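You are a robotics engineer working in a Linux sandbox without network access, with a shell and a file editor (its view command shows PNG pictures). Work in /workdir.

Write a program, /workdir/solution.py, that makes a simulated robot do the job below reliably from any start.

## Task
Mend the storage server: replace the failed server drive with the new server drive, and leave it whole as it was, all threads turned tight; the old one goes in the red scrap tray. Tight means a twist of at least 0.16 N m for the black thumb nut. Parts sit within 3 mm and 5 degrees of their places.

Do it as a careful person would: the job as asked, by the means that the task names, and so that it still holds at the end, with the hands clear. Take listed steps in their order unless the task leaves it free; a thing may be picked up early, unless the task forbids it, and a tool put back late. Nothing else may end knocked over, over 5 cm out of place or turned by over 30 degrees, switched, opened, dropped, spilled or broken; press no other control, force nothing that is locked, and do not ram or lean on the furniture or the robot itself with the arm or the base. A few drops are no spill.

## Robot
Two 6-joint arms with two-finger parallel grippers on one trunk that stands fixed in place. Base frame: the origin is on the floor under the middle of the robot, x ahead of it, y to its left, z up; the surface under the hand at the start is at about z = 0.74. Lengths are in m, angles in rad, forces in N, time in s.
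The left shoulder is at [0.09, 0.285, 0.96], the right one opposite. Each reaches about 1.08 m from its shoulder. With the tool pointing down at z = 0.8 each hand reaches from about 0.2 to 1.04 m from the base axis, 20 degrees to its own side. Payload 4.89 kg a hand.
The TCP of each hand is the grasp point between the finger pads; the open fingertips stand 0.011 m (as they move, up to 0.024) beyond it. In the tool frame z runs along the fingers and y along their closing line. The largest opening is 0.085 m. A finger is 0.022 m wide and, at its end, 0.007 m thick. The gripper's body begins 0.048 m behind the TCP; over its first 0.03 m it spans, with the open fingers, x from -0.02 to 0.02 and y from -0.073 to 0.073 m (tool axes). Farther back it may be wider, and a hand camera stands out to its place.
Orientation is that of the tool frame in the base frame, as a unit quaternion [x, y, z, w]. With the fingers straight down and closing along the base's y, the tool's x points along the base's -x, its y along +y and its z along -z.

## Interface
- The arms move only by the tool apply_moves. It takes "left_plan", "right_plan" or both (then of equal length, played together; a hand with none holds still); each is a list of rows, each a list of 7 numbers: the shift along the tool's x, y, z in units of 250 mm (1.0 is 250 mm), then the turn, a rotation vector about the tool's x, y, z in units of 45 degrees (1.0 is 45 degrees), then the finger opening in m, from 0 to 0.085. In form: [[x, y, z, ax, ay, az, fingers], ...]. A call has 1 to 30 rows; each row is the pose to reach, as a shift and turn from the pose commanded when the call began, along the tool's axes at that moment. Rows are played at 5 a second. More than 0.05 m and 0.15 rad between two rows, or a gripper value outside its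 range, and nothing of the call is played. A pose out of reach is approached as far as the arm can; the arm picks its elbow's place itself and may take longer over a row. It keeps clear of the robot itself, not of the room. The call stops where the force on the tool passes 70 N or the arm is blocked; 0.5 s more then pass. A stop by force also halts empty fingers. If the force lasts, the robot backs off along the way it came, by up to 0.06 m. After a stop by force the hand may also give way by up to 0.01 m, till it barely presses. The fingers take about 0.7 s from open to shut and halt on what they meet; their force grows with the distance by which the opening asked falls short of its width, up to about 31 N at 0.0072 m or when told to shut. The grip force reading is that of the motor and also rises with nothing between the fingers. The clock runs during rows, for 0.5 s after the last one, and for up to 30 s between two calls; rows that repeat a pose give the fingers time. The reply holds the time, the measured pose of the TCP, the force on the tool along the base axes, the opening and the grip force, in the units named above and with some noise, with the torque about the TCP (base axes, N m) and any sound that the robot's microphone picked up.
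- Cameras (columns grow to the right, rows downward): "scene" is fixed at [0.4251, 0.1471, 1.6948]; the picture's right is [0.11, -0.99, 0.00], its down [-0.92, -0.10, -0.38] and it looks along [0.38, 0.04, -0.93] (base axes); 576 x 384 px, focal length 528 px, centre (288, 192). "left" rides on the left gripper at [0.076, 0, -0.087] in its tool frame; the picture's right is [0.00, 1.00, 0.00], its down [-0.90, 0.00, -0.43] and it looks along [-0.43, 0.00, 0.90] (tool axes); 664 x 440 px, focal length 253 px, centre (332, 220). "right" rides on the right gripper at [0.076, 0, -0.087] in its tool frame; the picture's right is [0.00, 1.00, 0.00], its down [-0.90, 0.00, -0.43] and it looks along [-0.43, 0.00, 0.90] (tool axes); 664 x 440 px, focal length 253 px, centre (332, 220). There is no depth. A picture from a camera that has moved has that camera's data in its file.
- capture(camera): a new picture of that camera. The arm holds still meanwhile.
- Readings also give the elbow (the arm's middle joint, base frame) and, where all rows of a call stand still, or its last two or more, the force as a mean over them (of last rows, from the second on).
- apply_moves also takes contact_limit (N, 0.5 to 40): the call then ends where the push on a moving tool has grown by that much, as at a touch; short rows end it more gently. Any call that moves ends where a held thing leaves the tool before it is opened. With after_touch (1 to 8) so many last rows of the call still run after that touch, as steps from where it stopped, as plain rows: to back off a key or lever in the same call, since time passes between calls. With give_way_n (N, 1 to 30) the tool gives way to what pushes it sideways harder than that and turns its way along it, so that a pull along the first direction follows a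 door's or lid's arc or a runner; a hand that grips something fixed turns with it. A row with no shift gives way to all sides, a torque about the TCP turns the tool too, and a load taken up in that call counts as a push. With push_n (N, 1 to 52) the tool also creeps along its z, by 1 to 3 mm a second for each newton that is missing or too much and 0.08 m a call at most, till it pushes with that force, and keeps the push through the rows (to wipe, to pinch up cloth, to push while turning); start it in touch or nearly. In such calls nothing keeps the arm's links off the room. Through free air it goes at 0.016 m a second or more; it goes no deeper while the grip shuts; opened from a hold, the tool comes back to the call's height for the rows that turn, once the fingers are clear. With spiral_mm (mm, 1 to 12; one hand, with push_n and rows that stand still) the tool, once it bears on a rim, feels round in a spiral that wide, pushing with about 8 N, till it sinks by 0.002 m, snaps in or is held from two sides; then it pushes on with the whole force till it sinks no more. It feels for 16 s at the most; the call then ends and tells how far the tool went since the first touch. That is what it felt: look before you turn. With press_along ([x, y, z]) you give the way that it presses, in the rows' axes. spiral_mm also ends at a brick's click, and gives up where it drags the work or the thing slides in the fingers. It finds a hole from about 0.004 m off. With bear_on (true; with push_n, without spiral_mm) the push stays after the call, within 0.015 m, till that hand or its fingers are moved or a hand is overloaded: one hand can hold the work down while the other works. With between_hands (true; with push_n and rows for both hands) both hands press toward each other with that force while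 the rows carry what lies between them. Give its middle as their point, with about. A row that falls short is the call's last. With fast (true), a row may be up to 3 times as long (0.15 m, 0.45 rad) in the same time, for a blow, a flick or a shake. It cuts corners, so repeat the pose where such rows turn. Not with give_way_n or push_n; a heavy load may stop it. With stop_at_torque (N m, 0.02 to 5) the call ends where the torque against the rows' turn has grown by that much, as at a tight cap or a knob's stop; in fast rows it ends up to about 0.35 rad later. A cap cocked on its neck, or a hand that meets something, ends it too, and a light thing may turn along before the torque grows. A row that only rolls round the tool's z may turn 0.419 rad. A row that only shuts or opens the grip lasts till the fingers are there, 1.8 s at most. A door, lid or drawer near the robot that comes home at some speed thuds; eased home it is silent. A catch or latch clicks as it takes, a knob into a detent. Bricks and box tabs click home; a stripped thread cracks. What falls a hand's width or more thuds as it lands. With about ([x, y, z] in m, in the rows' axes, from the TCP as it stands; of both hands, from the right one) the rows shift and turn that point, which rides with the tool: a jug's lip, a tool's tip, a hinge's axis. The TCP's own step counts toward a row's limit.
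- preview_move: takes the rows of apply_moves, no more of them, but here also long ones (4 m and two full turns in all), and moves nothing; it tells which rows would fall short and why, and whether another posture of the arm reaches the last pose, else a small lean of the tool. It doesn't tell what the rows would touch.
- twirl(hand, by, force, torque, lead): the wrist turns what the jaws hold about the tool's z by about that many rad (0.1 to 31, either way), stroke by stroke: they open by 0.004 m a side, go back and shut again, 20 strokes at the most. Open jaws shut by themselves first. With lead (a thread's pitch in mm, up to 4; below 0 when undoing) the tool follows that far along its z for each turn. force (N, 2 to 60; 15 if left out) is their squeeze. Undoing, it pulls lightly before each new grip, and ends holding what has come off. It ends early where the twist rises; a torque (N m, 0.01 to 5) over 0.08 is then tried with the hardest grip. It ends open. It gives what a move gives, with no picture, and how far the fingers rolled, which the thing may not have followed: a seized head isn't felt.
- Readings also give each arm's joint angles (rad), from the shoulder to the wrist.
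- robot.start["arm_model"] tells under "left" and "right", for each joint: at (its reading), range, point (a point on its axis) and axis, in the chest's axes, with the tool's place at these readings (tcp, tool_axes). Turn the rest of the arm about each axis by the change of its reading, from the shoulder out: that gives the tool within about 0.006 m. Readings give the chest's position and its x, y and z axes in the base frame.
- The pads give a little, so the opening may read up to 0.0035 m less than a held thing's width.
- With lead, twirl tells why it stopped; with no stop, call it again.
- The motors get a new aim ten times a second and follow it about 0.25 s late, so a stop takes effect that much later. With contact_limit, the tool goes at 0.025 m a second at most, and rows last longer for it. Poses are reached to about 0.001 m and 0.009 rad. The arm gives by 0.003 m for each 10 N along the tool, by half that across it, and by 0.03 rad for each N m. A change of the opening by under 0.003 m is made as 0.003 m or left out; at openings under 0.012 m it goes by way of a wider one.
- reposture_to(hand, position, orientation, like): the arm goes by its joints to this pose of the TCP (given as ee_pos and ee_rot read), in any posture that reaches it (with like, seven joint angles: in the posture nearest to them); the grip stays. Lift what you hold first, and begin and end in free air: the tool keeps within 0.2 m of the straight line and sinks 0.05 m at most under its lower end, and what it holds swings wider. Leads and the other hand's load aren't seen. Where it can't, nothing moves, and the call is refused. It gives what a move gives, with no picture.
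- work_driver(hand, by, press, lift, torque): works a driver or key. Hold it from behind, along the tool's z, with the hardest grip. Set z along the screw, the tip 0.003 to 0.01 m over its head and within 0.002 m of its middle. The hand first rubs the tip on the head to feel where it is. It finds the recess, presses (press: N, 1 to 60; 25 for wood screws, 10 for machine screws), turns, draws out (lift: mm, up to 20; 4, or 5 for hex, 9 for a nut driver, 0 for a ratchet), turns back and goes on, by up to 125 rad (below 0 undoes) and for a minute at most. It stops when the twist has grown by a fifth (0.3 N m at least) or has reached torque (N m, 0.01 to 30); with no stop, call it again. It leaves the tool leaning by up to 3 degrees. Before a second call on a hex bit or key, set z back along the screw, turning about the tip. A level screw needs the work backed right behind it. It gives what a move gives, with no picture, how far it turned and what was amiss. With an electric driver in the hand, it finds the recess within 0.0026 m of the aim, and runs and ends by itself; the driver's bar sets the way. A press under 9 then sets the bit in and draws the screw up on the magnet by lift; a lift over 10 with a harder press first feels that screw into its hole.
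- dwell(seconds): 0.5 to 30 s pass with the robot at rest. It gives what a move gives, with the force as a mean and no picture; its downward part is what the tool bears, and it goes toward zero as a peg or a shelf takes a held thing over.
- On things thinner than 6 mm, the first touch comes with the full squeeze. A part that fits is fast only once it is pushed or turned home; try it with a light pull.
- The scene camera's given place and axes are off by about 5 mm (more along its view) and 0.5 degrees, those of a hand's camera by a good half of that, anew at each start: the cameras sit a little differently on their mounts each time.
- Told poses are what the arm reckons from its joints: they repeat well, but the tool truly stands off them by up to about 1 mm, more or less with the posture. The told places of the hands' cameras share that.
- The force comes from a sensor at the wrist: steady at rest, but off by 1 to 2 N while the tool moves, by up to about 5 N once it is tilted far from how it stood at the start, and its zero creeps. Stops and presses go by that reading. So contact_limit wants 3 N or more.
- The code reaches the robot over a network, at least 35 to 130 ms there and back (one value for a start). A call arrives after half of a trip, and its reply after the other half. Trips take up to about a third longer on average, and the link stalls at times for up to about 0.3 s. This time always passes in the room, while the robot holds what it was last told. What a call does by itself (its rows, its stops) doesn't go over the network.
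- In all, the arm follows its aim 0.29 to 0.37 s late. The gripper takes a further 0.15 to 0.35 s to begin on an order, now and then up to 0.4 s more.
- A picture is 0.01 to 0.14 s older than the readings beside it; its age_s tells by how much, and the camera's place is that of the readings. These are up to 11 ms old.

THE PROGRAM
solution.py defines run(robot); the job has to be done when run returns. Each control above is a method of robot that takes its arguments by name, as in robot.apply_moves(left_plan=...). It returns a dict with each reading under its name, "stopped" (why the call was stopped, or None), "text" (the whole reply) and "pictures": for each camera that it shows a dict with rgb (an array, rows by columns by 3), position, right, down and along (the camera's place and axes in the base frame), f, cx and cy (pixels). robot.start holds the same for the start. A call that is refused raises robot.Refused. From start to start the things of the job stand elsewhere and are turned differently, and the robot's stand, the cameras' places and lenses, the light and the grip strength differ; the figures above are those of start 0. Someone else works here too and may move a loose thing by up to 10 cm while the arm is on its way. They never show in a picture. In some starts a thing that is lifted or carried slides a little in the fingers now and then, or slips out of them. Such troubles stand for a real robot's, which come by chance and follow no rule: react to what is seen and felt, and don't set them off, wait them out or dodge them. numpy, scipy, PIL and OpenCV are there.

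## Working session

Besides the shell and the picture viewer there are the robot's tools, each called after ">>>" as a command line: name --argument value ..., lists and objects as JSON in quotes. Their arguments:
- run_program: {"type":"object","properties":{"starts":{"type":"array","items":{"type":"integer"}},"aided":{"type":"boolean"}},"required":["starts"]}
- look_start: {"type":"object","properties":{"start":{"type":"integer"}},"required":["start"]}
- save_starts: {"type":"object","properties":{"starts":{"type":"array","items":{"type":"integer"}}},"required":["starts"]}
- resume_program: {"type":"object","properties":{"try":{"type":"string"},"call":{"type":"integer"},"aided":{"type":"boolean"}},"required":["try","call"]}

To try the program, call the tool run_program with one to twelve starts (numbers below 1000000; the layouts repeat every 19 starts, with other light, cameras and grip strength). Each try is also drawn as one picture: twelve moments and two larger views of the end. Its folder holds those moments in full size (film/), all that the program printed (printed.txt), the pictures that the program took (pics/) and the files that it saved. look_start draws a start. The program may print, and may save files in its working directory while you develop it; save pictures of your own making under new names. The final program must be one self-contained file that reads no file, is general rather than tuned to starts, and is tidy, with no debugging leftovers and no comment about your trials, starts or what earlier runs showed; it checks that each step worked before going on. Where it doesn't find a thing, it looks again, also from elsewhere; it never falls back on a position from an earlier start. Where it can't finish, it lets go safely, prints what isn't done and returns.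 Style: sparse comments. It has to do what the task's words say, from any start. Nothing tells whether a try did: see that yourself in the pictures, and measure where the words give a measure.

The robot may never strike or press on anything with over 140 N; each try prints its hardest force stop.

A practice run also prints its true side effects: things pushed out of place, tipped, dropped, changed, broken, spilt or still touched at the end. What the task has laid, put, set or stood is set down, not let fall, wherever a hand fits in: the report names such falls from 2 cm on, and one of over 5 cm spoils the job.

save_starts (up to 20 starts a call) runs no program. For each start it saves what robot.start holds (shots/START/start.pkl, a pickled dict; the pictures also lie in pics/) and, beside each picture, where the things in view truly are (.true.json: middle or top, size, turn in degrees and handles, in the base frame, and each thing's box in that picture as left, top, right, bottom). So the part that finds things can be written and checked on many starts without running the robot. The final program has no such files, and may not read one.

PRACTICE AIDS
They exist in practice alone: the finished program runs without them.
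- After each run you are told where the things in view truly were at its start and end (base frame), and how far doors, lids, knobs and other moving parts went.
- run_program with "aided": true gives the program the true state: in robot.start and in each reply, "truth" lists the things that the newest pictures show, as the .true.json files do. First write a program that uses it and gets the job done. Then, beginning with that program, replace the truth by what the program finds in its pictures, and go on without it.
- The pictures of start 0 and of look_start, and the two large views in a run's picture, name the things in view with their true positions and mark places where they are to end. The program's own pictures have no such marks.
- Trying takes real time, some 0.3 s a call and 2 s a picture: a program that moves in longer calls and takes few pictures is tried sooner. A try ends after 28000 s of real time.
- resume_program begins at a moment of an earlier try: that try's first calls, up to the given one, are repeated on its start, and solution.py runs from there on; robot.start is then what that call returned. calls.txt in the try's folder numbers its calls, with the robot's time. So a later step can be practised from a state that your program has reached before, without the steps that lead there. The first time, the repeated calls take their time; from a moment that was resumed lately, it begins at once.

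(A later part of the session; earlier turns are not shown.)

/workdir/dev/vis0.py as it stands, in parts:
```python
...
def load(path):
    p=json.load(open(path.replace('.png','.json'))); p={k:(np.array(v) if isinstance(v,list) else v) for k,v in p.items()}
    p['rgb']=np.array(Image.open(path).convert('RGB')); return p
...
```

```bash
cd /workdir && cat dev/p3.py
```

```text
# Heights over the bench, and sizes. The server's frame lies in the middle of its hood's top, y along it.
BENCH = 0.74
SERVER_TOP, HOOD_HEIGHT, NUT_HEIGHT, NUT_RADIUS = 0.118, 0.048, 0.018, 0.012
STUDS, BAYS, BAY_TOP = (0.07, -0.07), (0.045, 0.015, -0.015, -0.045), -0.008
DRIVE_LENGTH, SPARE_TOP, TRAY_FLOOR, TRAY_RIM = 0.1, 0.104, 0.004, 0.028
PITCH, THREAD = 0.0008, 0.005
ALL_YAWS = np.radians(np.arange(-90, 90, 6))

HOOD_EDGES = outline(0, 0, 0, 0.05, 0.084, (14, 20), 'grey', 0) + [
    e for x in (-0.03, 0.03) for k in range(-8, 9)
    for e in outline(x, 0.006 * k, 0, 0.011, 0.001, (3, 1), 'grey', -1, limit=0.0025)]
HOOD_PATTERN = ('white', (0.056, 0.09), [
    (0, 0, 0.056, 0.09, 0.4), (0, 0, 0.05, 0.084, 1), (0, 0, 0.009, 0.027, 0.1),
    (0.03, 0, 0.011, 0.05, 0.65), (-0.03, 0, 0.011, 0.05, 0.65),
    (0, 0.07, 0.012, None, 0.55), (0, -0.07, 0.012, None, 0.55)])
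HOLDER_PATTERN = ('green', (0.072, 0.054), [(0, 0, 0.06, 0.0425, 1), (0, 0, 0.035, 0.012, 0.7)])
STRIP_PATTERN = ('green', (0.036, 0.0075), [(0, 0, 0.03, 0.0042, 1), (0, 0, 0.006, 0.003, 0.5)])
TRAY_PATTERN = ('red', (0.087, 0.072), [(0, 0, 0.075, 0.06, 1)])
TRAY_EDGES = outline(0, 0, 0, 0.075, 0.06, (15, 12), 'red', 1)
NUT_PATTERN = ('grey', (0.021, 0.021), [(0, 0, 0.021, 0.021, 1), (0, 0, 0.0135, None, 0)])


def strip_edges(y=0.0, z=0.0, channel='green'):
    return outline(0, y, z, 0.0302, 0.0042, (12, 4), channel, 1)


def nut_edges(view, T):
    """The outline of an upright nut (frame at its foot): far half of the top, near half of the foot."""
    camera = place(np.linalg.inv(T), view.camera()[:3, 3])
    towards = np.arctan2(camera[1], camera[0])
    half = np.linspace(-1.45, 1.45, 21)
    return (arc(0, 0, NUT_HEIGHT, NUT_RADIUS, towards + PI + half, 'grey', -1)
            + arc(0, 0, 0, NUT_RADIUS, towards + half, 'grey', -1))


def like(T, reference):
    """T, turned by half a turn if that brings it nearer to the reference."""
    return T if abs(wrap(yaw_of(T) - yaw_of(reference))) <= PI / 2 else T @ frame(yaw=PI)


def attempts(guess):
    """Search windows (radius, yaws), first the near one."""
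    yield 0.012, yaw_of(guess) + np.radians(np.arange(-6, 7, 3))
    yield 0.13, yaw_of(guess) + ALL_YAWS


def see_hood(view, guess, freedom=FLAT):
    for radius, yaws in attempts(guess):
        for score, T in search(view, HOOD_PATTERN, guess[:3, 3], radius, yaws, 0.002, 2):
            T, share = fit([view], HOOD_EDGES, T, freedom)
            if share > 0.62:
                return T
    return None


def see_case(view, guess, bays):
    """The open server, by the strips of the drives in these bays and by its rim."""
    pattern = ('vivid', (0.04, 0.08), [(0, y, 0.03, 0.0042, 1) for y in bays])
    strips = [e for y in bays for e in strip_edges(y, BAY_TOP, 'vivid')]
    rim = outline(0, 0, -HOOD_HEIGHT, 0.0501, 0.0842, (8, 12), 'grey', 0)
    for radius, yaws in attempts(guess):
        for score, T in search(view, pattern, guess[:3, 3] + BAY_TOP * UP, radius, yaws, 0.0015, 3):
            T, share = fit([view], strips, raised(T, -BAY_TOP), FLAT, (0.003, 0.002, 0.001))
            if share > 0.6 and find_edges(view, rim, T, 0.002)[1] > 0.3:
                return T
    return None


def see_strip(view, guess, radius):
    yaws = yaw_of(guess) + np.radians(np.arange(-9, 10, 3))
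    for score, T in search(view, STRIP_PATTERN, guess[:3, 3], radius, yaws, 0.001):
        T, share = fit([view], strip_edges(), T, FLAT, (0.003, 0.002, 0.001))
        if score > 0.4 and share > 0.6:
            return T
    return None


def holders(view, centre, radius, yaws):
    """Places where the new drive may stand, as (score, frame of its top)."""
    found = []
    for score, T in search(view, HOLDER_PATTERN, centre - (SPARE_TOP - 0.006) * UP, radius, yaws, 0.003, 3):
        T = raised(T, SPARE_TOP - 0.006)
        strips = search(view, STRIP_PATTERN, T[:3, 3], 0.015, yaw_of(T) + np.radians([-8, -4, 0, 4, 8]), 0.0015)
        found += [((score + more) / 2, top) for more, top in strips]
    return sorted(found, key=lambda m: -m[0])


def see_spare(view, guess):
    found = see_strip(view, guess, 0.008)
    if found is None:
        for score, T in holders(view, guess[:3, 3], 0.13, yaw_of(guess) + ALL_YAWS):
            found = see_strip(view, T, 0.005) if score > 0.45 else None
            if found is not None:
                break
    return found


def see_tray(view, guess):
    for radius, yaws in attempts(guess):
        for score, T in search(view, TRAY_PATTERN, guess[:3, 3], radius, yaws, 0.003):
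            T, share = fit([view], TRAY_EDGES, T, FLAT, (0.012, 0.008, 0.004, 0.002))
            if score > 0.55 and share > 0.4:
                return T
    return None


def see_nuts(view, centre, radius):
    """Upright nuts whose foot is at the centre's height, nearest first."""
    found = []
    for score, T in search(view, NUT_PATTERN, centre + NUT_HEIGHT / 2 * UP, radius, [0], 0.0015, 6):
        T = raised(T, -NUT_HEIGHT / 2)
        if score > 0.45:
            T, share = fit([view], nut_edges(view, T), T, (0.03, 0.03) + (1e-5,) * 4, (0.004, 0.002, 0.001))
            if share > 0.7 and all(gap(T, other) > 0.01 for other in found):
                found.append(T)
    return sorted(found, key=lambda T: gap(T, frame(centre)))


def held_nut(view, guess):
    """The nut between the fingers; the picture tells its shift along the tool's x, the height is taken as given."""
    rim = [e for e in nut_edges(view, guess) if abs(e[2][0]) > 0.6]
    T, share = fit([view], rim, guess, (0.005,) + (1e-5,) * 5, (0.006, 0.003, 0.0015))
    return T if share > 0.5 else None


def held_drive(view, guess):
    """A drive pinched by its faces (frame at its top), seen on its edge."""
    near = np.sign(place(np.linalg.inv(guess), view.camera()[:3, 3])[0])
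    x, half = 0.035 * near, 0.0047
    model = strip_edges() + edge((x, -half, -DRIVE_LENGTH), (x, half, -DRIVE_LENGTH), (0, 0, -1), 4, 'grey', -1)
    for s in (-1, 1):
        model += edge((x, s * half, -0.02), (x, s * half, -DRIVE_LENGTH), (0, s, 0), 12, 'grey', -1)
    T, share = fit([view], model, guess, (0.01, 0.0005, 0.01, 0.01, 0.1, 0.005), (0.012, 0.008, 0.004, 0.002, 0.001))
    return T if share > 0.6 else None


def calibrate(views, hood, mount, height):
    """Finds how the camera sits on the hand from several views of the hood; returns the hood's frame."""
    matches = []
    for view in views:
        T = see_hood(view, hood, FREE)
        if T is not None:
            matches.append((view, find_edges(view, HOOD_EDGES, like(T, hood), 0.001)[0]))
    if len(matches) < len(views) - 1:
        return None
    start = frame((*hood[:2, 3], height), yaw_of(hood))

    def residual(x):
        T = start @ frame(x[:3], x[3])
        return np.concatenate([soften(misfit(v, m, T, x[4:]), 0.5) for v, m in matches]
                              + [x[4:] / 0.005, 3 * soften(x[2:3] / 0.001, 1.0)])
    x = least_squares(residual, np.r_[np.zeros(4), mount], x_scale=0.001).x
    T = start @ frame(x[:3], x[3])
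    if max(np.median(np.abs(misfit(v, m, T, x[4:]))) for v, m in matches) > 0.5:
        return None
    mount[:] = x[4:]
    return T


class Floor:
    """Where the bench is bare, judged by its colour."""
    STEP, HALF = 0.005, (0.4, 0.5)

    def __init__(self, views, origin):
        self.origin = origin
        xs, ys = (np.arange(-round(h / self.STEP), round(h / self.STEP) + 1) * self.STEP for h in self.HALF)
        self.points = np.stack(np.meshgrid(xs + origin[0], ys + origin[1], indexing='ij'), -1)
        bare = np.zeros(self.points.shape[:2], bool)
        near = np.linalg.norm(self.points - origin[:2], axis=-1) < 0.25
        for view in views:
            image, seen = view.plan_view(cv2.GaussianBlur(view.rgb, (0, 0), 1.0), frame(origin), self.HALF, self.STEP)
            total = image.sum(-1) + 1
            hue = image[..., ::2] / total[..., None]
            lit = seen & near & (total > 120)
            if lit.sum() < 100:
                continue
            counts, *bins = np.histogram2d(*hue[lit].T, bins=50, range=[(0, 0.3), (0.3, 0.7)])
            if counts.max() < 5:
                continue
            peak = np.unravel_index(cv2.GaussianBlur(counts, (0, 0), 1.5).argmax(), counts.shape)
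            alike = np.linalg.norm(hue - [b[k] + (b[1] - b[0]) / 2 for b, k in zip(bins, peak)], axis=-1) < 0.04
            level = total / np.median(total[alike & lit])
            bare |= seen & alike & (level > 0.5) & (level < 1.7)
        self.bare = cv2.medianBlur(bare.astype(np.uint8), 3)

    def room(self, boxes):
        """Distance of each point from the nearest thing or edge."""
        bare = self.bare.copy()
        for T, half, _ in boxes:
            local = (self.points - T[:2, 3]) @ frame(yaw=yaw_of(T))[:2, :2]
            bare[np.all(np.abs(local) < half, -1)] = 0
        bare[[0, -1]] = bare[:, [0, -1]] = 0
        return cv2.distanceTransform(bare, cv2.DIST_L2, 5) * self.STEP

    def at(self, room, points):
        index = np.rint((np.asarray(points)[..., :2] - self.points[0, 0]) / self.STEP).astype(int)
        index = np.clip(index, 0, np.array(room.shape) - 1)
        return room[index[..., 0], index[..., 1]]
```

```bash
cd /workdir && cat dev/lib1.py && cat dev/e6.py && cat dev/t1.py && cat dev/t4.py && ls dev runs
```

```text
import numpy as np, pickle
from scipy.spatial.transform import Rotation as Rot

def down(yaw, lean=0.0):
    """Tool pointing down; yaw 0 closes along base y with the camera toward the robot; lean>0 lowers the camera."""
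    return (Rot.from_euler('z', yaw) * Rot.from_euler('y', np.pi - lean)).as_matrix()

def wrap(a): return (a + np.pi) % (2 * np.pi) - np.pi

class Arm:
    def __init__(s, robot, hand):
        s.robot, s.hand = robot, hand
        s.take(robot.start if hand + '_ee_pos' in robot.start else robot.dwell(seconds=0.5))
        s.grip = 0.0 if s.r[hand + '_grip_force'] > 5 else min(0.085, s.w)
    def take(s, r):
        s.r = r
        s.p = np.array(r[s.hand + '_ee_pos'], float)
        s.R = Rot.from_quat(r[s.hand + '_ee_rot']).as_matrix()
        s.f = np.array(r[s.hand + '_contact_force'], float)
        s.w = r[s.hand + '_gripper_width']
        s.q = r[s.hand + '_joint angles']
        az = s.q[0] * (1 if s.hand == 'right' else -1)
        s.yaw = az + wrap(np.arctan2(-s.R[0, 1], s.R[1, 1]) - az)
        s.lean = np.arctan2(-s.R[2, 0], -s.R[2, 2])
        return r
    def play(s, rows, **kw):
        rows = [[float(v) for v in r] for r in rows]
        return s.take(s.robot.apply_moves(**{s.hand + '_plan': rows}, **kw))
    def go(s, p, yaw=None, lean=None, step=0.04, hold=0, **kw):
        yaw = s.yaw if yaw is None else yaw
        lean = s.lean if lean is None else lean
        p = np.asarray(p, float)
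        while True:
            n = max(1, int(np.ceil(max(np.linalg.norm(p - s.p) / step, np.hypot(yaw - s.yaw, lean - s.lean) / 0.135))))
            rows = []
            for k in range(1, min(n, 20) + 1):
                t = k / n
                R = down(s.yaw + t * (yaw - s.yaw), s.lean + t * (lean - s.lean))
                rows.append(list(s.R.T @ (p - s.p) * t / 0.25) + list(Rot.from_matrix(s.R.T @ R).as_rotvec() / (np.pi / 4)) + [s.grip])
            r = s.play(rows + [rows[-1]] * hold, **kw)
            if n <= 20 or r['stopped']:
                return r
    def jaws(s, w, n=2):
        s.grip = w
        return s.play([[0, 0, 0, 0, 0, 0, w]] * n)
    def look(s):
        r = s.robot.capture(camera=s.hand); s.cap = r
        return r['pictures'][s.hand]
    def show(s, tag=''):
        r = s.r
        print(tag, 't', r['time'], 'p', s.p, 'yl %.3f %.3f' % (s.yaw, s.lean), 'F', s.f, 'T', r[s.hand + '_wrist_torque'], 'w', s.w, 'g', r[s.hand + '_grip_force'])
        extra = [l[:110] for l in r['text'].split('\n') if not l.startswith(('left', 'right', 'chest', 'time'))]
        if extra: print('    ', extra)
    def truth(s, *names):
        for t in s.cap.get('truth', []):
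            if any(n in t['name'] for n in names): print('      ', t['name'], t.get('centre'), t.get('yaw'), t.get('tilt'), t.get('foot_top_z'))

def things(r, name):
    return [t for t in r.get('truth', []) if t['name'] == name]
np.set_printoptions(precision=4, suppress=True)

def slack(hand, p, R):
    side = 1 if hand == 'left' else -1
    v = np.asarray(p) - 0.242 * R[:, 2] - [0.06, 0.42 * side, 0.96]
    az = np.arctan2(v[1], v[0]) + side * np.arcsin(0.134 / np.hypot(v[0], v[1]))
    n = np.array([-np.sin(az), np.cos(az), 0])
    a = np.cross(R[:, 2], n); a /= np.linalg.norm(a)
    v = v - 0.1 * a
    return 0.817 - np.linalg.norm(v - n * (v @ n))
def within(hand, p, R):
    p = np.array(p, float)
    b = np.array([0.06, 0.42 if hand == 'left' else -0.42])
    while slack(hand, p, R) < 0.015:
        p[:2] += 0.005 * (b - p[:2]) / np.linalg.norm(b - p[:2])
    return p
def run(robot):
    A = {h: Arm(robot, h) for h in ('left', 'right')}
    T = {}
    def note(r):
        for t in r['truth']: T.setdefault(t['name'] + ('*' if 'top' in t else ''), t)
    note(robot.start)
    out = []
    def look(a, tag):
        p = a.look(); note(a.cap)
        out.append(dict(tag=tag, hand=a.hand, pic=p, p=a.p, R=a.R, w=a.w, truth=a.cap['truth']))
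    for h, s in (('left', 1), ('right', -1)):
        A[h].go([0.68, 0.22 * s, 1.15], 0, 0)
    for h in A: look(A[h], 'survey')
    S = T['server hood']; c = np.array(S['centre'][:2]); yaw = np.radians(S['yaw'] + 90)
    order = sorted(A, key=lambda h: -slack(h, [*c, 0.93], down(0)))
    park = lambda h: A[h].go([0.45, 0.48 if h == 'left' else -0.48, 1.12], 0, 0)
    park(order[1])
    for h in order:
        a = A[h]
        for z, dy, ln in ((1.0, 0, 0), (0.93, -np.pi / 2, 0), (0.93, 0, 0), (0.93, np.pi / 2, 0), (0.94, 0, 0.4)):
            if h == order[1] and dy < 0: continue
            R = down(yaw + dy, ln)
            a.go(within(h, [*c, z], R), yaw + dy, ln); look(a, 'hood')
        if h == 'left' and 'server drive' in T:
            D = T['server drive']; d = np.array(D['centre'][:2]); dy = np.radians(D['yaw'] + 90)
            a.go(a.p + [0, 0, 0.02])
            a.go(within(h, [*d, 0.96], down(dy, 0.26)), dy, 0.26); look(a, 'drive')
            a.go(within(h, [*d, 0.91], down(dy, 0.26)), dy, 0.26); look(a, 'drive')
        if h == 'right':
            t = T['red scrap tray*']['top']
            a.go(within(h, [*t[:2], 0.96], down(0)), 0, 0); look(a, 'tray')
        a.go(a.p + [0, 0, 0.05])
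        if h == order[0]: park(h)
    pickle.dump(dict(views=out, truth=T, scene=robot.start['pictures']['scene']), open('views.pkl', 'wb'))
import pickle,sys,time
exec(''.join(open(f'dev/p{i}.py').read() for i in (1,2,3)))
np.set_printoptions(precision=2,suppress=True,linewidth=150)
def mk(v,mount=None):
    T=np.eye(4); T[:3,:3]=v['R']; T[:3,3]=v['p']
    return View(v['pic'],mount,T,v['w'])
def data(s): return pickle.load(open(f'runs/010_start{s}/views.pkl','rb'))
def true_hood(d):
    S=d['truth']['server hood']; return frame([*S['centre'][:2],0.858],np.radians(S['yaw']+90))
def err(T,G): return np.r_[(T[:3,3]-G[:3,3])*1000, np.degrees(wrap(yaw_of(T)-yaw_of(G),PI))]
STARTS=(0,3,4,7,8,9,12,18)
if __name__=='__main__':
  for s in STARTS:
    d=data(s); G=true_hood(d)
    for v in d['views']:
        V=mk(v)
        if v['tag']=='survey':
            t=time.time(); sc,T=search(V,HOOD_PATTERN,(0.72,0,0.858),0.32,np.radians(np.arange(-90,90,6)),0.003)
            T2,q=fit([V],HOOD_EDGES,T,FREE)
            print(s,v['hand'],'survey %.2f'%sc,err(T,G),'fit %.2f'%q,err(T2,G),'%.1fs'%(time.time()-t))
        elif v['tag']=='hood' and s in(0,7):
            t=time.time(); sc,T=search(V,HOOD_PATTERN,G[:3,3],0.03,yaw_of(G)+np.radians(np.arange(-9,10,3)),0.002)
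            T2,q=fit([V],HOOD_EDGES,T,FREE)
            m=find_edges(V,HOOD_EDGES,T2,0.001)[0]
            print('    ',v['hand'],'hood %.2f'%sc,err(T,G),'fit %.2f'%q,err(T2,G),'mad %.2f'%np.median(abs(misfit(V,m,T2))),'%.1fs'%(time.time()-t), (np.linalg.inv(V.tool)@V.told)[:3,3]*1000)
exec(open('dev/t1.py').read().split("if __name__")[0])
sys.path.insert(0,'dev'); from mont import mont
def mk2(v,m):
    V=mk(v,m); V.told[:3,3]=place(V.tool,(0.076,0,-0.087)); return V
ims=[]
for s in STARTS:
    d=data(s); G=true_hood(d); M={}
    for h in ('left','right'):
        M[h]=np.zeros(6); t=time.time()
        T=calibrate([mk2(v,M[h]) for v in d['views'] if v['hand']==h and v['tag']=='hood'],G,M[h],0.858)
        print(s,h,None if T is None else err(T,G),'%.1fs'%(time.time()-t),end=' | ')
    print()
    D=d['truth']['server drive']; GD=frame([*D['centre'][:2],0.844],np.radians(D['yaw']+90))
    t=d['truth']['red scrap tray*']; GT=frame([*t['top'][:2],0.768],np.radians(t['yaw']+90))
    sv=[mk2(v,M[v['hand']]) for v in d['views'] if v['tag']=='survey']
    for V in sv:
        print('   holders',[(round(float(a),2),round(gap(T,GD)*1000)) for a,T in holders(V,np.array([0.72,0,0.844]),0.35,ALL_YAWS)],'tray',[(round(float(a),2),round(gap(T,GT)*1000)) for a,T in search(V,TRAY_PATTERN,(0.72,0,0.768),0.35,ALL_YAWS,0.004,2)])
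    for v in d['views']:
        V=mk2(v,M[v['hand']])
        if v['tag']=='drive':
            T=see_spare(V,GD@frame((0.04,-0.03,0),0.4)); print('   spare',None if T is None else err(T,GD),end='')
        if v['tag']=='tray':
            T=see_tray(V,GT@frame((0.04,-0.03,0),0.4)); print('   tray',None if T is None else err(T,GT),end='')
    print()
    F=Floor(sv,np.array([*G[:2,3],0.74])); r=F.room([(G,(0.05,0.084),0),(GD,(0.06,0.043),0),(GT,(0.075,0.06),0)])
    im=sv[0].plan_view(sv[0].rgb,frame(F.origin),F.HALF,F.STEP)[0]*0.6; im[...,0]+=np.where(r>0,60+r*1500,0)
    ims.append(np.clip(im,0,255).astype(np.uint8)[::-1,::-1])
mont(ims,'tmp/a.png',4,1.8)
dev:
e1.py
e2.py
e3.py
e4.py
e5.py
e6.py
lib0.py
lib1.py
mont.py
p1.py
p2.py
p3.py
t1.py
t2.py
t3.py
t4.py
vis0.py

runs:
002_start3
003_start0
004_start0
005_start0
006_start0
007_start0
008_start0
009_start0
010_start0
010_start12
010_start18
010_start3
010_start4
010_start7
010_start8
010_start9
```

```bash
cd /workdir && cat dev/e2.py dev/e3.py dev/e4.py dev/e5.py; cat dev/t3.py; cat dev/mont.py; cat runs/009_start0/printed.txt | head -100
```

```text
def run(robot):
    np.set_printoptions(precision=4, suppress=True)
    L = Arm(robot, 'left')
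    S = things(robot.start, 'server hood')[0]
    c = np.array(S['centre']); yaw = np.radians(S['yaw'] + 90)
    N = sorted([np.array(t['centre']) for t in things(robot.start, 'black thumb nut')], key=lambda p: -p[1])
    n = N[0]
    L.grip = 0.04
    L.go([n[0], n[1], 0.93], down(yaw)); L.go([n[0], n[1], 0.91], down(yaw)); L.look()
    L.go([n[0], n[1], 0.884], down(yaw), contact_limit=8); L.show('at nut'); L.look()
    for k in range(8):
        L.take(robot.twirl(hand='left', by=-6.28, force=30, lead=-1.0)); L.show('twirl')
        L.look()
        print([t for t in L.cap['truth'] if 'black' in t['name']], L.r['left_ee_rot'])
        if L.r['left_grip_force'] > 5: break
    L.grip = 0.0
    L.go(L.p + [0, 0, 0.04]); L.show('up'); L.look()
def run(robot):
    np.set_printoptions(precision=4, suppress=True)
    L = Arm(robot, 'left'); Rr = Arm(robot, 'right')
    Rr.go([0.45, -0.42, 1.1])
    S = things(robot.start, 'server hood')[0]
    c = np.array(S['centre']); yaw = np.radians(S['yaw'] + 90)
    N = sorted([np.array(t['centre']) for t in things(robot.start, 'black thumb nut')], key=lambda p: -p[1])
    for n, spot in zip(N, [(0.75, 0.28), (0.82, 0.28)]):
        L.grip = 0.04
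        L.go([n[0], n[1], 0.93], down(yaw)); L.go([n[0], n[1], 0.91], down(yaw))
        L.go([n[0], n[1], 0.884], down(yaw), contact_limit=8); L.show('at nut')
        for k in range(3):
            L.take(robot.twirl(hand='left', by=-31, force=30, lead=-0.8)); L.show('twirl')
            if L.r['left_grip_force'] > 5: break
        L.grip = 0.0
        L.go(L.p + [0, 0, 0.04]); L.show('up')
        L.go([*spot, 0.93], down(0)); L.go([*spot, 0.785], down(0)); L.look()
        L.go([*spot, 0.76], down(0), contact_limit=4); L.show('set')
        L.jaws(0.04); L.look()
        L.go([*spot, 0.93], down(0))
    L.go([c[0], c[1], 0.93], down(yaw + np.pi / 2)); L.look()
    L.go([c[0], c[1], 0.885], down(yaw + np.pi / 2), contact_limit=8); L.show('handle')
    L.jaws(0.0); L.show('held'); L.look()
    L.go([c[0], c[1], 0.96], step=0.01); L.show('lifted'); L.look()
    L.take(robot.dwell(seconds=1)); L.show('weight')
    L.go([0.62, -0.02, 0.96], down(np.pi / 2)); L.look()
    L.go([0.62, -0.02, 0.83]); L.go([0.62, -0.02, 0.80], contact_limit=6); L.show('hood down')
    L.jaws(0.04); L.go([0.62, -0.02, 0.96]); L.look()
    L.grip = 0.085
    L.go([c[0], c[1], 0.96], down(yaw)); L.look(); print([t for t in L.cap['truth'] if 'server' in t['name'] or 'black' in t['name']])
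    L.go([c[0] + 0.03, c[1], 0.90], down(yaw)); L.look()
    L.go([c[0], c[1], 0.90], down(yaw + np.pi / 2)); L.look()
    L.go([c[0], c[1], 0.90], down(yaw - np.pi / 2)); L.look()
def run(robot):
    L = Arm(robot, 'left')
    c = np.array([0.828, 0.116]); yaw = np.radians(-5)
    f = [0.8268, 0.1012]
    L.grip = 0.085
    L.go([*f, 0.93], yaw + np.pi / 2, 0)
    L.go([*f, 0.88], yaw + np.pi / 2, 0)
    L.go([*f, 0.846], yaw + np.pi / 2, 0, contact_limit=8)
    L.jaws(0.0)
    L.go([*f, 0.856], step=0.001); L.show('pull')
    L.go([*f, 0.97], step=0.02); L.show('out'); L.look()
    T = np.array([0.79, -0.073])
    th = np.radians(50); ly = np.pi - 0.01
    u = -np.array([np.cos(ly), np.sin(ly), 0])
    tip = np.array([*T, 0.744]) + 0.054 * u
    arm = 0.096
    def at(a, dz=0): return tip - u * arm * np.cos(a) + [0, 0, arm * np.sin(a) + 0.005 * np.cos(a) + dz]
    ly = -np.pi + 0.01
    L.go([0.70, -0.04, 0.98], 0, 0)
    L.go([0.70, -0.04, 0.98], ly, 0); L.show('turned')
    L.go(at(th, 0.12), ly, -(np.pi / 2 - th)); L.show('tilted'); L.look(); L.truth('failed')
    L.go(at(th, 0.01)); L.go(at(th, -0.01), contact_limit=4); L.show('touch')
    for a in np.radians([40, 30, 20, 10, 5, 2]):
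        L.go(at(a), step=0.005); L.show('pivot'); L.look(); L.truth('failed', 'red')
    robot.capture(camera='scene')
    L.jaws(0.085); L.show('open')
    L.go(L.p + [-0.0, 0, 0.15]); L.look(); L.truth('failed', 'red')
    L.go([0.65, 0.1, 0.98], -2, 0)
    L.go([c[0] + 0.03, c[1], 0.92], yaw, 0); L.look()
    L.go([f[0] + 0.05, f[1], 0.89], yaw, 0); L.look()
def run(robot):
    L = Arm(robot, 'left')
    c = np.array([0.828, 0.116]); yaw = np.radians(-5)
    f = [0.8268, 0.1012]
    L.grip = 0.085
    L.go([*f, 0.93], yaw + np.pi / 2, 0)
    L.go([*f, 0.88], yaw + np.pi / 2, 0)
    L.go([*f, 0.846], yaw + np.pi / 2, 0, contact_limit=8)
    L.jaws(0.0)
    L.go([*f, 0.856], step=0.001)
    L.go([*f, 0.97], step=0.02)
    T = np.array([0.79, -0.073])
    th = np.radians(50); ly = np.pi - 0.01
    u = -np.array([np.cos(ly), np.sin(ly), 0])
    tip = np.array([*T, 0.744]) + 0.054 * u
    arm = 0.096
    def at(a, dz=0): return tip - u * arm * np.cos(a) + [0, 0, arm * np.sin(a) + 0.005 * np.cos(a) + dz]
    ly = -np.pi + 0.01
    L.go([0.70, -0.04, 0.98], 0, 0)
    L.go([0.70, -0.04, 0.98], ly, 0)
    L.go(at(th, 0.12), ly, -(np.pi / 2 - th))
    L.go(at(th, 0.01)); L.go(at(th, -0.01), contact_limit=4)
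    for a in np.radians([40, 25, 11]):
        L.go(at(a), step=0.005)
    L.jaws(0.085)
    L.go(L.p + [-0.0, 0, 0.15])
    L.go([0.65, 0.1, 0.98], -2, 0)
    d = [0.632, 0.178]; dy = np.radians(-11); ln = np.radians(15)
    L.grip = 0.03
    L.go([*d, 0.90], dy, ln); L.go([*d, 0.88]); L.look()
    L.go([*d, 0.846], contact_limit=6); L.jaws(0); L.show('drive'); L.look()
    L.go([*d, 0.90], step=0.01); L.show('up'); L.go([*d, 0.98]); L.look(); L.truth('server drive')
    L.go([*f, 0.98], yaw, ln); L.go([*f, 0.93], yaw, ln); L.look(); L.truth('server drive')
    L.go([f[0], f[1] + 0.006, 0.93], yaw, ln)
    L.go([f[0], f[1] + 0.006, 0.86], yaw, ln, contact_limit=4); L.show('rim')
    L.go([f[0], f[1] + 0.006, L.p[2] + 0.005], yaw, ln); L.go([*f, L.p[2]], yaw, ln); L.look()
    L.go([*f, 0.83], yaw, ln, contact_limit=4); L.show('in'); L.look(); L.truth('server drive')
    for k in range(8):
        L.go(L.p - [0, 0, 0.0015], hold=2); L.show('push')
        if L.f[2] > 25: break
    L.look(); L.truth('server drive')
    L.jaws(0.02); L.show('open'); L.go([*f, 0.96]); L.look(); L.truth('server drive')
    h = [0.62, -0.02]
    L.grip = 0.04
    L.go([*h, 0.96], np.pi / 2, 0); L.go([*h, 0.85]); L.look(); L.go([*h, 0.815], contact_limit=6); L.jaws(0); L.look()
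    L.go([*h, 0.96]); L.go([*c, 0.96], yaw + np.pi / 2); L.go([*c, 0.91], yaw + np.pi / 2); L.look(); L.truth('hood')
    L.go([*c, 0.87], yaw + np.pi / 2, contact_limit=5); L.show('hood'); L.look(); L.truth('hood')
    L.jaws(0.04); L.go([*c, 0.93]); L.look(); L.truth('hood')
    for n, spot in zip([(0.834, 0.1857), (0.8219, 0.0463)], [(0.75, 0.281), (0.819, 0.281)]):
        L.grip = 0.04
        L.go([*spot, 0.93], 0, 0); L.go([*spot, 0.79]); L.look(); L.go([*spot, 0.767], contact_limit=5); L.jaws(0); L.show('nut')
        L.go([*spot, 0.93]); L.go([*n, 0.93]); L.go([*n, 0.90]); L.look()
        L.go([*n, 0.88], contact_limit=4); L.show('on'); L.look(); L.truth('black')
        break
    for k in range(4):
        L.take(robot.twirl(hand='left', by=31 if k else 3, force=30, lead=0.8, torque=0.22)); L.show('twirl'); print(L.r['text'][-400:])
        L.look(); L.truth('black')
        if L.r['stopped']: break
exec(open('dev/t1.py').read().split("if __name__")[0])
import glob; sys.path.insert(0,'dev'); from vis0 import load; from mont import mont
M0=np.array([-1.86,-0.19,-7.42,3.44,-5.14,-0.87])/1000
def old(path,w=0.085):
    p=load(path); p['position']=p['position']-np.array([-0.87,1.01,0.78])/1000
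    C=np.column_stack([p[k] for k in ('right','down','along')]); Rm=np.column_stack([[0,1,0],[-0.9019,0,-0.432],[-0.432,0,0.9019]])
    T=np.eye(4); T[:3,:3]=C@Rm.T; T[:3,3]=p['position']-T[:3,:3]@[0.076,0,-0.087]
    return View(p,M0.copy(),T,w)
def sides(V,T,x,y,z,hx,hy,ch,sg,span=0.0015):
    out=[]
    E=outline(x,y,z,hx,hy,(10,10),ch,sg)
    for k in range(4):
        e=E[k*10:k*10+10]; m,_=find_edges(V,e,T,span)
        if len(m[0])<3: out.append(np.nan); continue
        r0=misfit(V,m,T); r1=misfit(V,(m[0]+1e-3*e[0][2],m[1],m[2]),T)
        out.append(np.median(-r0/(r1-r0)))
    return np.array(out)  # -y,-x,+y,+x
def draw(V,models,crop=None):
    im=V.rgb.copy(); im[V.clear<0.5]=im[V.clear<0.5]*0.7+[0,0,70]
    im=cv2.resize(np.clip(im,0,255).astype(np.uint8),None,fx=2,fy=2,interpolation=cv2.INTER_CUBIC)
    for E,T in models:
        for u in V.project(place(T,[e[0] for e in E])): cv2.circle(im,tuple(int(a) for a in np.round(u*2+0.5)),1,(255,255,0),-1)
    return im
if __name__=='__main__':
    G=frame((0.8282,0.1161,0.858),np.radians(-4.8))
    F6=sorted(glob.glob('runs/006_start0/pics/*left.png')); F8=sorted(glob.glob('runs/008_start0/pics/*left.png')); F9=sorted(glob.glob('runs/009_start0/pics/*left.png')); F4=sorted(glob.glob('runs/004_start0/pics/*left.png'))
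    for f in F6[-4:]+F8[-2:]:
        V=old(f); print(f[-20:],'strips',[sides(V,G,0,y,-0.008,0.03,0.004,'vivid',1) for y in (0.045,-0.015,-0.045)],'\n   rim',sides(V,G,0,0,-0.048,0.05,0.084,'grey',0),'inner',sides(V,G,0,0,-0.048,0.047,0.081,'grey',-1))
    for f in F8[-2:]:
        V=old(f); print('guide out',sides(V,G,0,-0.015,-0.05,0.039,0.0085,'grey',1),'in',sides(V,G,0,-0.015,-0.05,0.036,0.006,'grey',-1))
    Tt=frame((0.79,-0.073,0.74))
    for f in F6[-4:-2]+F6[-1:]:
        V=old(f); print('tray',sides(V,Tt,0,0,0.028,0.072,0.057,'red',1,0.004))
    Td=frame((0.632,0.178,0.844),np.radians(-11))
    for f in F4[-4:]:
        V=old(f); print('spare',sides(V,Td,0,0,0,0.03,0.004,'green',1),'top',sides(V,Td,0,0,0,0.035,0.00475,'grey',0),'plate',sides(V,Td,0,0,-0.098,0.057,0.04,'green',1,0.005))
    ims=[draw(old(F9[10],0.0158),[(HOOD_EDGES,frame((0.62,-0.02,0.788)))]),draw(old(F9[14],0.04),[]),draw(old(F8[-2]),[(outline(0,0,0.028,0.072,0.057,(9,9),'',0),Tt)]),draw(old(F9[3],0.0097),[])]
    mont(ims,'tmp/a.png',2,0.5)
import sys
from PIL import Image
def mont(files, out, cols=2, scale=1.0, crop=None):
    ims=[Image.open(f).convert('RGB') if isinstance(f,str) else Image.fromarray(f) for f in files]
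    if crop: ims=[i.crop(crop) for i in ims]
    ims=[i.resize((int(i.width*scale),int(i.height*scale)),Image.LANCZOS) for i in ims]
    w=max(i.width for i in ims); h=max(i.height for i in ims)
    rows=(len(ims)+cols-1)//cols
    W=Image.new('RGB',(w*cols,h*rows))
    for j,im in enumerate(ims): W.paste(im,((j%cols)*w,(j//cols)*h))
    W.save(out)
if __name__=='__main__':
    a=sys.argv[1:]
    crop=None
    if a[3].count(',')==3: crop=tuple(map(int,a.pop(3).split(',')))
    mont(a[3:],a[0],int(a[1]),float(a[2]),crop)
drive t 498.7 p [0.6325 0.1785 0.8462] yl -0.192 0.258 F [-0.5  0.8  0. ] T [-0.12, -0.06, -0.02] w 0.0097 g 31.1
up t 500.7 p [0.6319 0.178  0.8992] yl -0.192 0.258 F [ 0.   0.5 -2.2] T [-0.05, -0.03, -0.03] w 0.0097 g 31.0
       server drive [0.832, 0.161, 0.8] -95.0 0 [0.75, 0.85]
       server drive [0.829, 0.131, 0.8] -95.0 0 [0.75, 0.85]
       server drive [0.631, 0.178, 0.928] -101.0 0 [0.878, 0.978]
       server drive [0.824, 0.071, 0.8] -95.0 0 [0.75, 0.85]
       failed server drive [0.789, -0.072, 0.749] 172.0 90 [0.744, 0.753]
       server drive [0.832, 0.161, 0.8] -95.0 0 [0.75, 0.85]
       server drive [0.829, 0.131, 0.8] -95.0 0 [0.75, 0.85]
       server drive [0.825, 0.102, 0.877] -95.0 0 [0.827, 0.927]
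       server drive [0.824, 0.071, 0.8] -95.0 0 [0.75, 0.85]
       failed server drive [0.789, -0.072, 0.749] 172.0 90 [0.744, 0.753]
rim t 508.0 p [0.8268 0.1078 0.9101] yl -0.087 0.261 F [-0.2  1.  -0.3] T [-0.07, -0.07, -0.01] w 0.0097 g 30.9
     ['stopped in row 1 (left hand): the force on the tool changed by as much as was asked; the commanded pose now li']
in t 513.4 p [0.8275 0.1013 0.852 ] yl -0.087 0.259 F [ 0.1 -0.7 -3.1] T [0.02, -0.04, 0.0] w 0.0097 g 31.0
     ['heard: snap', 'stopped in row 3 (left hand): the force on the tool changed by as much as was asked; the commanded pose now li']
       server drive [0.832, 0.161, 0.8] -95.0 0 [0.75, 0.85]
       server drive [0.829, 0.131, 0.8] -95.0 0 [0.75, 0.85]
       server drive [0.827, 0.101, 0.8] -95.0 0 [0.75, 0.85]
       server drive [0.824, 0.071, 0.8] -95.0 0 [0.75, 0.85]
       failed server drive [0.789, -0.072, 0.749] 172.0 90 [0.744, 0.753]
push t 514.9 p [0.8274 0.1013 0.852 ] yl -0.087 0.259 F [ 2.1 -0.3 -1.5] T [0.02, 0.01, -0.01] w 0.0097 g 30.1
push t 516.2 p [0.8274 0.1013 0.852 ] yl -0.087 0.259 F [2.2 0.2 2.5] T [0.01, 0.1, -0.01] w 0.0097 g 30.4
push t 517.5 p [0.8274 0.1013 0.852 ] yl -0.087 0.261 F [1.9 0.4 4.3] T [0.0, 0.12, -0.02] w 0.0097 g 31.0
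push t 518.8 p [0.8274 0.1013 0.852 ] yl -0.087 0.261 F [1.2 0.8 5.8] T [-0.02, 0.07, -0.01] w 0.0097 g 30.9
push t 520.1 p [0.8274 0.1012 0.852 ] yl -0.086 0.261 F [0.1 1.1 9. ] T [-0.15, 0.07, 0.0] w 0.0097 g 31.1
push t 521.4 p [0.8274 0.1012 0.852 ] yl -0.086 0.263 F [ 0.1  1.  10.9] T [-0.03, 0.14, -0.02] w 0.0097 g 30.7
push t 522.7 p [0.8273 0.1012 0.852 ] yl -0.087 0.265 F [-0.5  1.2 14.4] T [-0.03, 0.12, -0.02] w 0.0097 g 30.6
push t 524.0 p [0.8273 0.1012 0.8519] yl -0.087 0.267 F [-0.8  1.6 16.1] T [-0.07, 0.1, -0.02] w 0.0097 g 30.6
       server drive [0.832, 0.161, 0.8] -95.0 0 [0.75, 0.85]
       server drive [0.829, 0.131, 0.8] -95.0 0 [0.75, 0.85]
       server drive [0.827, 0.101, 0.8] -95.0 0 [0.75, 0.85]
       server drive [0.824, 0.071, 0.8] -95.0 0 [0.75, 0.85]
       failed server drive [0.789, -0.072, 0.749] 172.0 90 [0.744, 0.753]
open t 526.0 p [0.8273 0.1013 0.852 ] yl -0.087 0.267 F [-0.3  0.5  0.3] T [-0.05, -0.02, 0.0] w 0.0194 g 0.0
       server drive [0.832, 0.161, 0.8] -95.0 0 [0.75, 0.85]
       server drive [0.829, 0.131, 0.8] -95.0 0 [0.75, 0.85]
       server drive [0.827, 0.101, 0.8] -95.0 0 [0.75, 0.85]
       server drive [0.824, 0.071, 0.8] -95.0 0 [0.75, 0.85]
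       failed server drive [0.789, -0.072, 0.749] 172.0 90 [0.744, 0.753]
       server hood [0.828, 0.115, 0.867] -95.0 0 [0.833, 0.902]
hood t 542.8 p [0.8283 0.1163 0.886 ] yl 1.482 -0.003 F [-0.3  0.1 -1.4] T [0.0, -0.05, 0.01] w 0.0158 g 30.3
     ['stopped in row 1 (left hand): the force on the tool changed by as much as was asked; the commanded pose now li']
       server hood [0.828, 0.116, 0.844] -95.0 0 [0.81, 0.878]
       server hood [0.828, 0.116, 0.844] -95.0 0 [0.81, 0.878]
nut t 553.3 p [0.7504 0.2809 0.7667] yl 0.006 0.002 F [-0.2 -0.4  0.5] T [0.06, -0.01, 0.03] w 0.0241 g 30.4
on t 560.7 p [0.8344 0.186  0.8892] yl 0.006 0.002 F [ 0.5  0.2 -0.1] T [-0.01, -0.09, 0.02] w 0.0241 g 30.9
     ['stopped in row 1 (left hand): the force on the tool changed by as much as was asked; the commanded pose now li']
       black thumb nut [0.834, 0.186, 0.872] -91.0 0 [0.863, 0.881]
       black thumb nut [0.819, 0.281, 0.749] -88.0 0 [0.74, 0.758]
twirl t 577.8 p [0.8337 0.1862 0.8887] yl -0.907 -0.000 F [ 0.1  0.3 -0.2] T [-0.03, 0.02, 0.01] w 0.0356 g 0.0
     ['fingers rolled: 3.002', 'strokes: 3']
rce: [-0.6, -0.1, 0.1]
right_mean force: [-0.75, -0.06, 0.29]
right_wrist_torque: [0.01, -0.09, -0.01]
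right_gripper_width: 0.0853
right_grip_force: 0.0
right_joint angles: [-0.351, -0.3, 0.0, 1.932, 1.632, 1.571, -0.351]
right_elbow: [-0.056, -0.3701, 1.3659]
chest position: [-0.0001, -0.0001, 0.9601]
chest axes: [[1.0, 0.0, 0.0], [0.0, 1.0, 0.0], [0.0, 0.0, 1.0]]
fingers rolled: 3.002
strokes: 3
       black thumb nut [0.834, 0.186, 0.871] 97.0 0 [0.862, 0.88]
       black thumb nut [0.819, 0.281, 0.749] -88.0 0 [0.74, 0.758]
twirl t 643.1 p [0.834  0.1858 0.8859] yl -2.830 -0.013 F [-0.1  0.8 -0.1] T [-0.09, 0.0, -0.02] w 0.0356 g 0.1
     ['fingers rolled: 17.628', 'strokes: 7']
ce: [-1.1, -1.1, 0.6]
right_mean force: [-0.91, -0.95, 0.37]
right_wrist_torque: [0.16, -0.16, -0.01]
right_gripper_width: 0.0853
right_grip_force: 0.0
right_joint angles: [-0.351, -0.3, 0.0, 1.932, 1.632, 1.571, -0.351]
right_elbow: [-0.056, -0.3701, 1.3659]
chest position: [-0.0001, -0.0001, 0.9601]
chest axes: [[1.0, 0.0, 0.0], [0.0, 1.0, 0.0], [0.0, 0.0, 1.0]]
fingers rolled: 17.628
strokes: 7
       black thumb nut [0.834, 0.186, 0.869] 168.0 0 [0.86, 0.878]
       black thumb nut [0.819, 0.281, 0.749] -88.0 0 [0.74, 0.758]
twirl t 706.6 p [0.8335 0.1859 0.8838] yl -2.843 -0.013 F [-0.2  0.2  0.3] T [-0.03, -0.04, 0.01] w 0.0356 g 0.1
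     ['fingers rolled: 15.708', 'strokes: 6']
ce: [-1.0, -0.6, 0.0]
right_mean force: [-0.9, -0.81, -0.08]
right_wrist_torque: [0.09, -0.14, -0.01]
right_gripper_width: 0.0853
right_grip_force: 0.0
right_joint angles: [-0.351, -0.3, 0.0, 1.932, 1.632, 1.571, -0.351]
right_elbow: [-0.056, -0.3701, 1.3659]
chest position: [-0.0001, -0.0001, 0.9601]
chest axes: [[1.0, 0.0, 0.0], [0.0, 1.0, 0.0], [0.0, 0.0, 1.0]]
fingers rolled: 15.708
strokes: 6
       black thumb nut [0.834, 0.186, 0.867] -14.0 0 [0.858, 0.876]
       black thumb nut [0.819, 0.281, 0.749] -88.0 0 [0.74, 0.758]
twirl t 730.5 p [0.8336 0.186  0.8833] yl -1.554 0.000 F [ 0.   0.4 -0.2] T [-0.06, 0.0, 0.0] w 0.0364 g 0.0
     ['fingers rolled: 1.414', 'strokes: 3', 'stopped: the twist at the wrist rose to the torque asked for']

right_wrist_torque: [0.11, -0.12, -0.01]
right_gripper_width: 0.0853
```

View /workdir/start0/pics/000_scene.png

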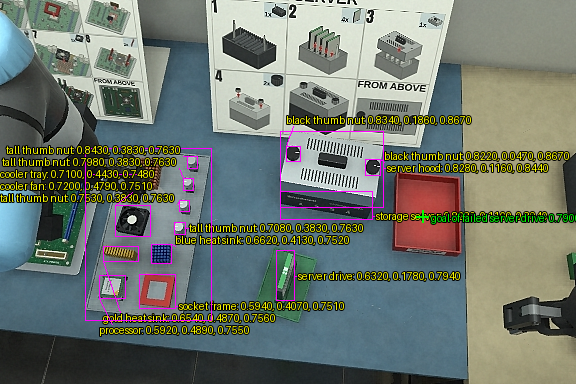

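```bash
cd /workdir && python3 - <<'E'
import json,glob,pickle,numpy as np
for s in range(19):
    T={}
    for f in glob.glob(f'shots/{s}/pics/*.true.json'):
        d=json.load(open(f))
        d=d if isinstance(d,list) else d.get('things',d)
        for t in d: T.setdefault(t['name']+('*' if 'top' in t else ''),t)
    def g(n):
        t=T.get(n)
        if not t: return '   -   '
        c=t.get('centre',t.get('top'))
        return '(%.2f %5.2f %4.0f)'%(c[0],c[1],(t.get('yaw',0)+90+90)%180-90)
    print(s,'srv',g('server hood'),'spare',g('server drive'),'tray',g('red scrap tray*'),'cool',g('cooler tray'))
print(sorted(T))
E
python3 dev/mont.py tmp/a.png 4 0.8 $(for s in 1 2 3 4 5 6 7 8 9 10 11 12 13 14 15 18; do ls shots/$s/pics/*scene.png; done)
```

```text
0 srv (0.83  0.12   -5) spare (0.63  0.18  -11) tray (0.79 -0.07    0) cool (0.71  0.44    0)
1 srv (0.82  0.06   20) spare (0.83  0.22    3) tray (0.84 -0.12    0) cool (0.76  0.39    0)
2 srv (0.68  0.11  -23) spare (0.72  0.30    0) tray (0.79 -0.07    0) cool (0.71  0.44    0)
3 srv (0.66  0.01    8) spare (0.66  0.16   -3) tray (0.69 -0.17    0) cool (0.61  0.34    0)
4 srv (0.57  0.06  -33) spare (0.55  0.23   -3) tray (0.69 -0.12    0) cool (0.61  0.39    0)
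5 srv (0.79  0.00   17) spare (0.81  0.17   -2) tray (0.84 -0.17    0) cool (0.76  0.34    0)
6 srv (0.85  0.12   -1) spare (0.67  0.19   22) tray (0.79 -0.07    0) cool (0.71  0.44    0)
7 srv (0.83  0.11  -10) spare (0.88  0.28   20) tray (0.84 -0.07    0) cool (0.76  0.44    0)
8 srv (0.83 -0.04    5) spare (0.85  0.12    4) tray (0.89 -0.22    0) cool (0.81  0.29    0)
9 srv (0.82 -0.04    4) spare (0.95  0.15    2) tray (0.89 -0.22    0) cool    -   
10 srv (0.78  0.06    2) spare (0.90  0.22   -4) tray (0.84 -0.12    0) cool (0.76  0.39    0)
11 srv (0.69  0.10  -10) spare (0.73  0.27   -9) tray (0.74 -0.07    0) cool    -   
12 srv (0.55 -0.07  -27) spare (0.74  0.11  -15) tray (0.73 -0.17   74) cool (0.61  0.29    0)
13 srv (0.72  0.07    1) spare (0.74  0.21    2) tray (0.74 -0.12    0) cool (0.66  0.39    0)
14 srv (0.65 -0.09   27) spare (0.62  0.08   -4) tray (0.69 -0.27    0) cool (0.61  0.24    0)
15 srv (0.69 -0.03   -5) spare (0.81  0.14    6) tray (0.84 -0.22    0) cool (0.76  0.29    0)
16 srv (0.75 -0.05   -4) spare (0.58  0.05   31) tray (0.74 -0.22    0) cool (0.66  0.29    0)
17 srv (0.74  0.01  -15) spare (0.58  0.16   27) tray (0.74 -0.17    0) cool    -   
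18 srv (0.69  0.05   58) spare (0.61  0.23   -2) tray (0.74 -0.12    0) cool (0.66  0.39    0)
['black thumb nut', 'blue heat sink', 'cooler fan', 'cooler tray', 'copper heat sink', 'gold heat sink', 'red scrap tray*', 'server drive', 'server hood', 'socket frame', 'storage server', 'tall thumb nut']
```

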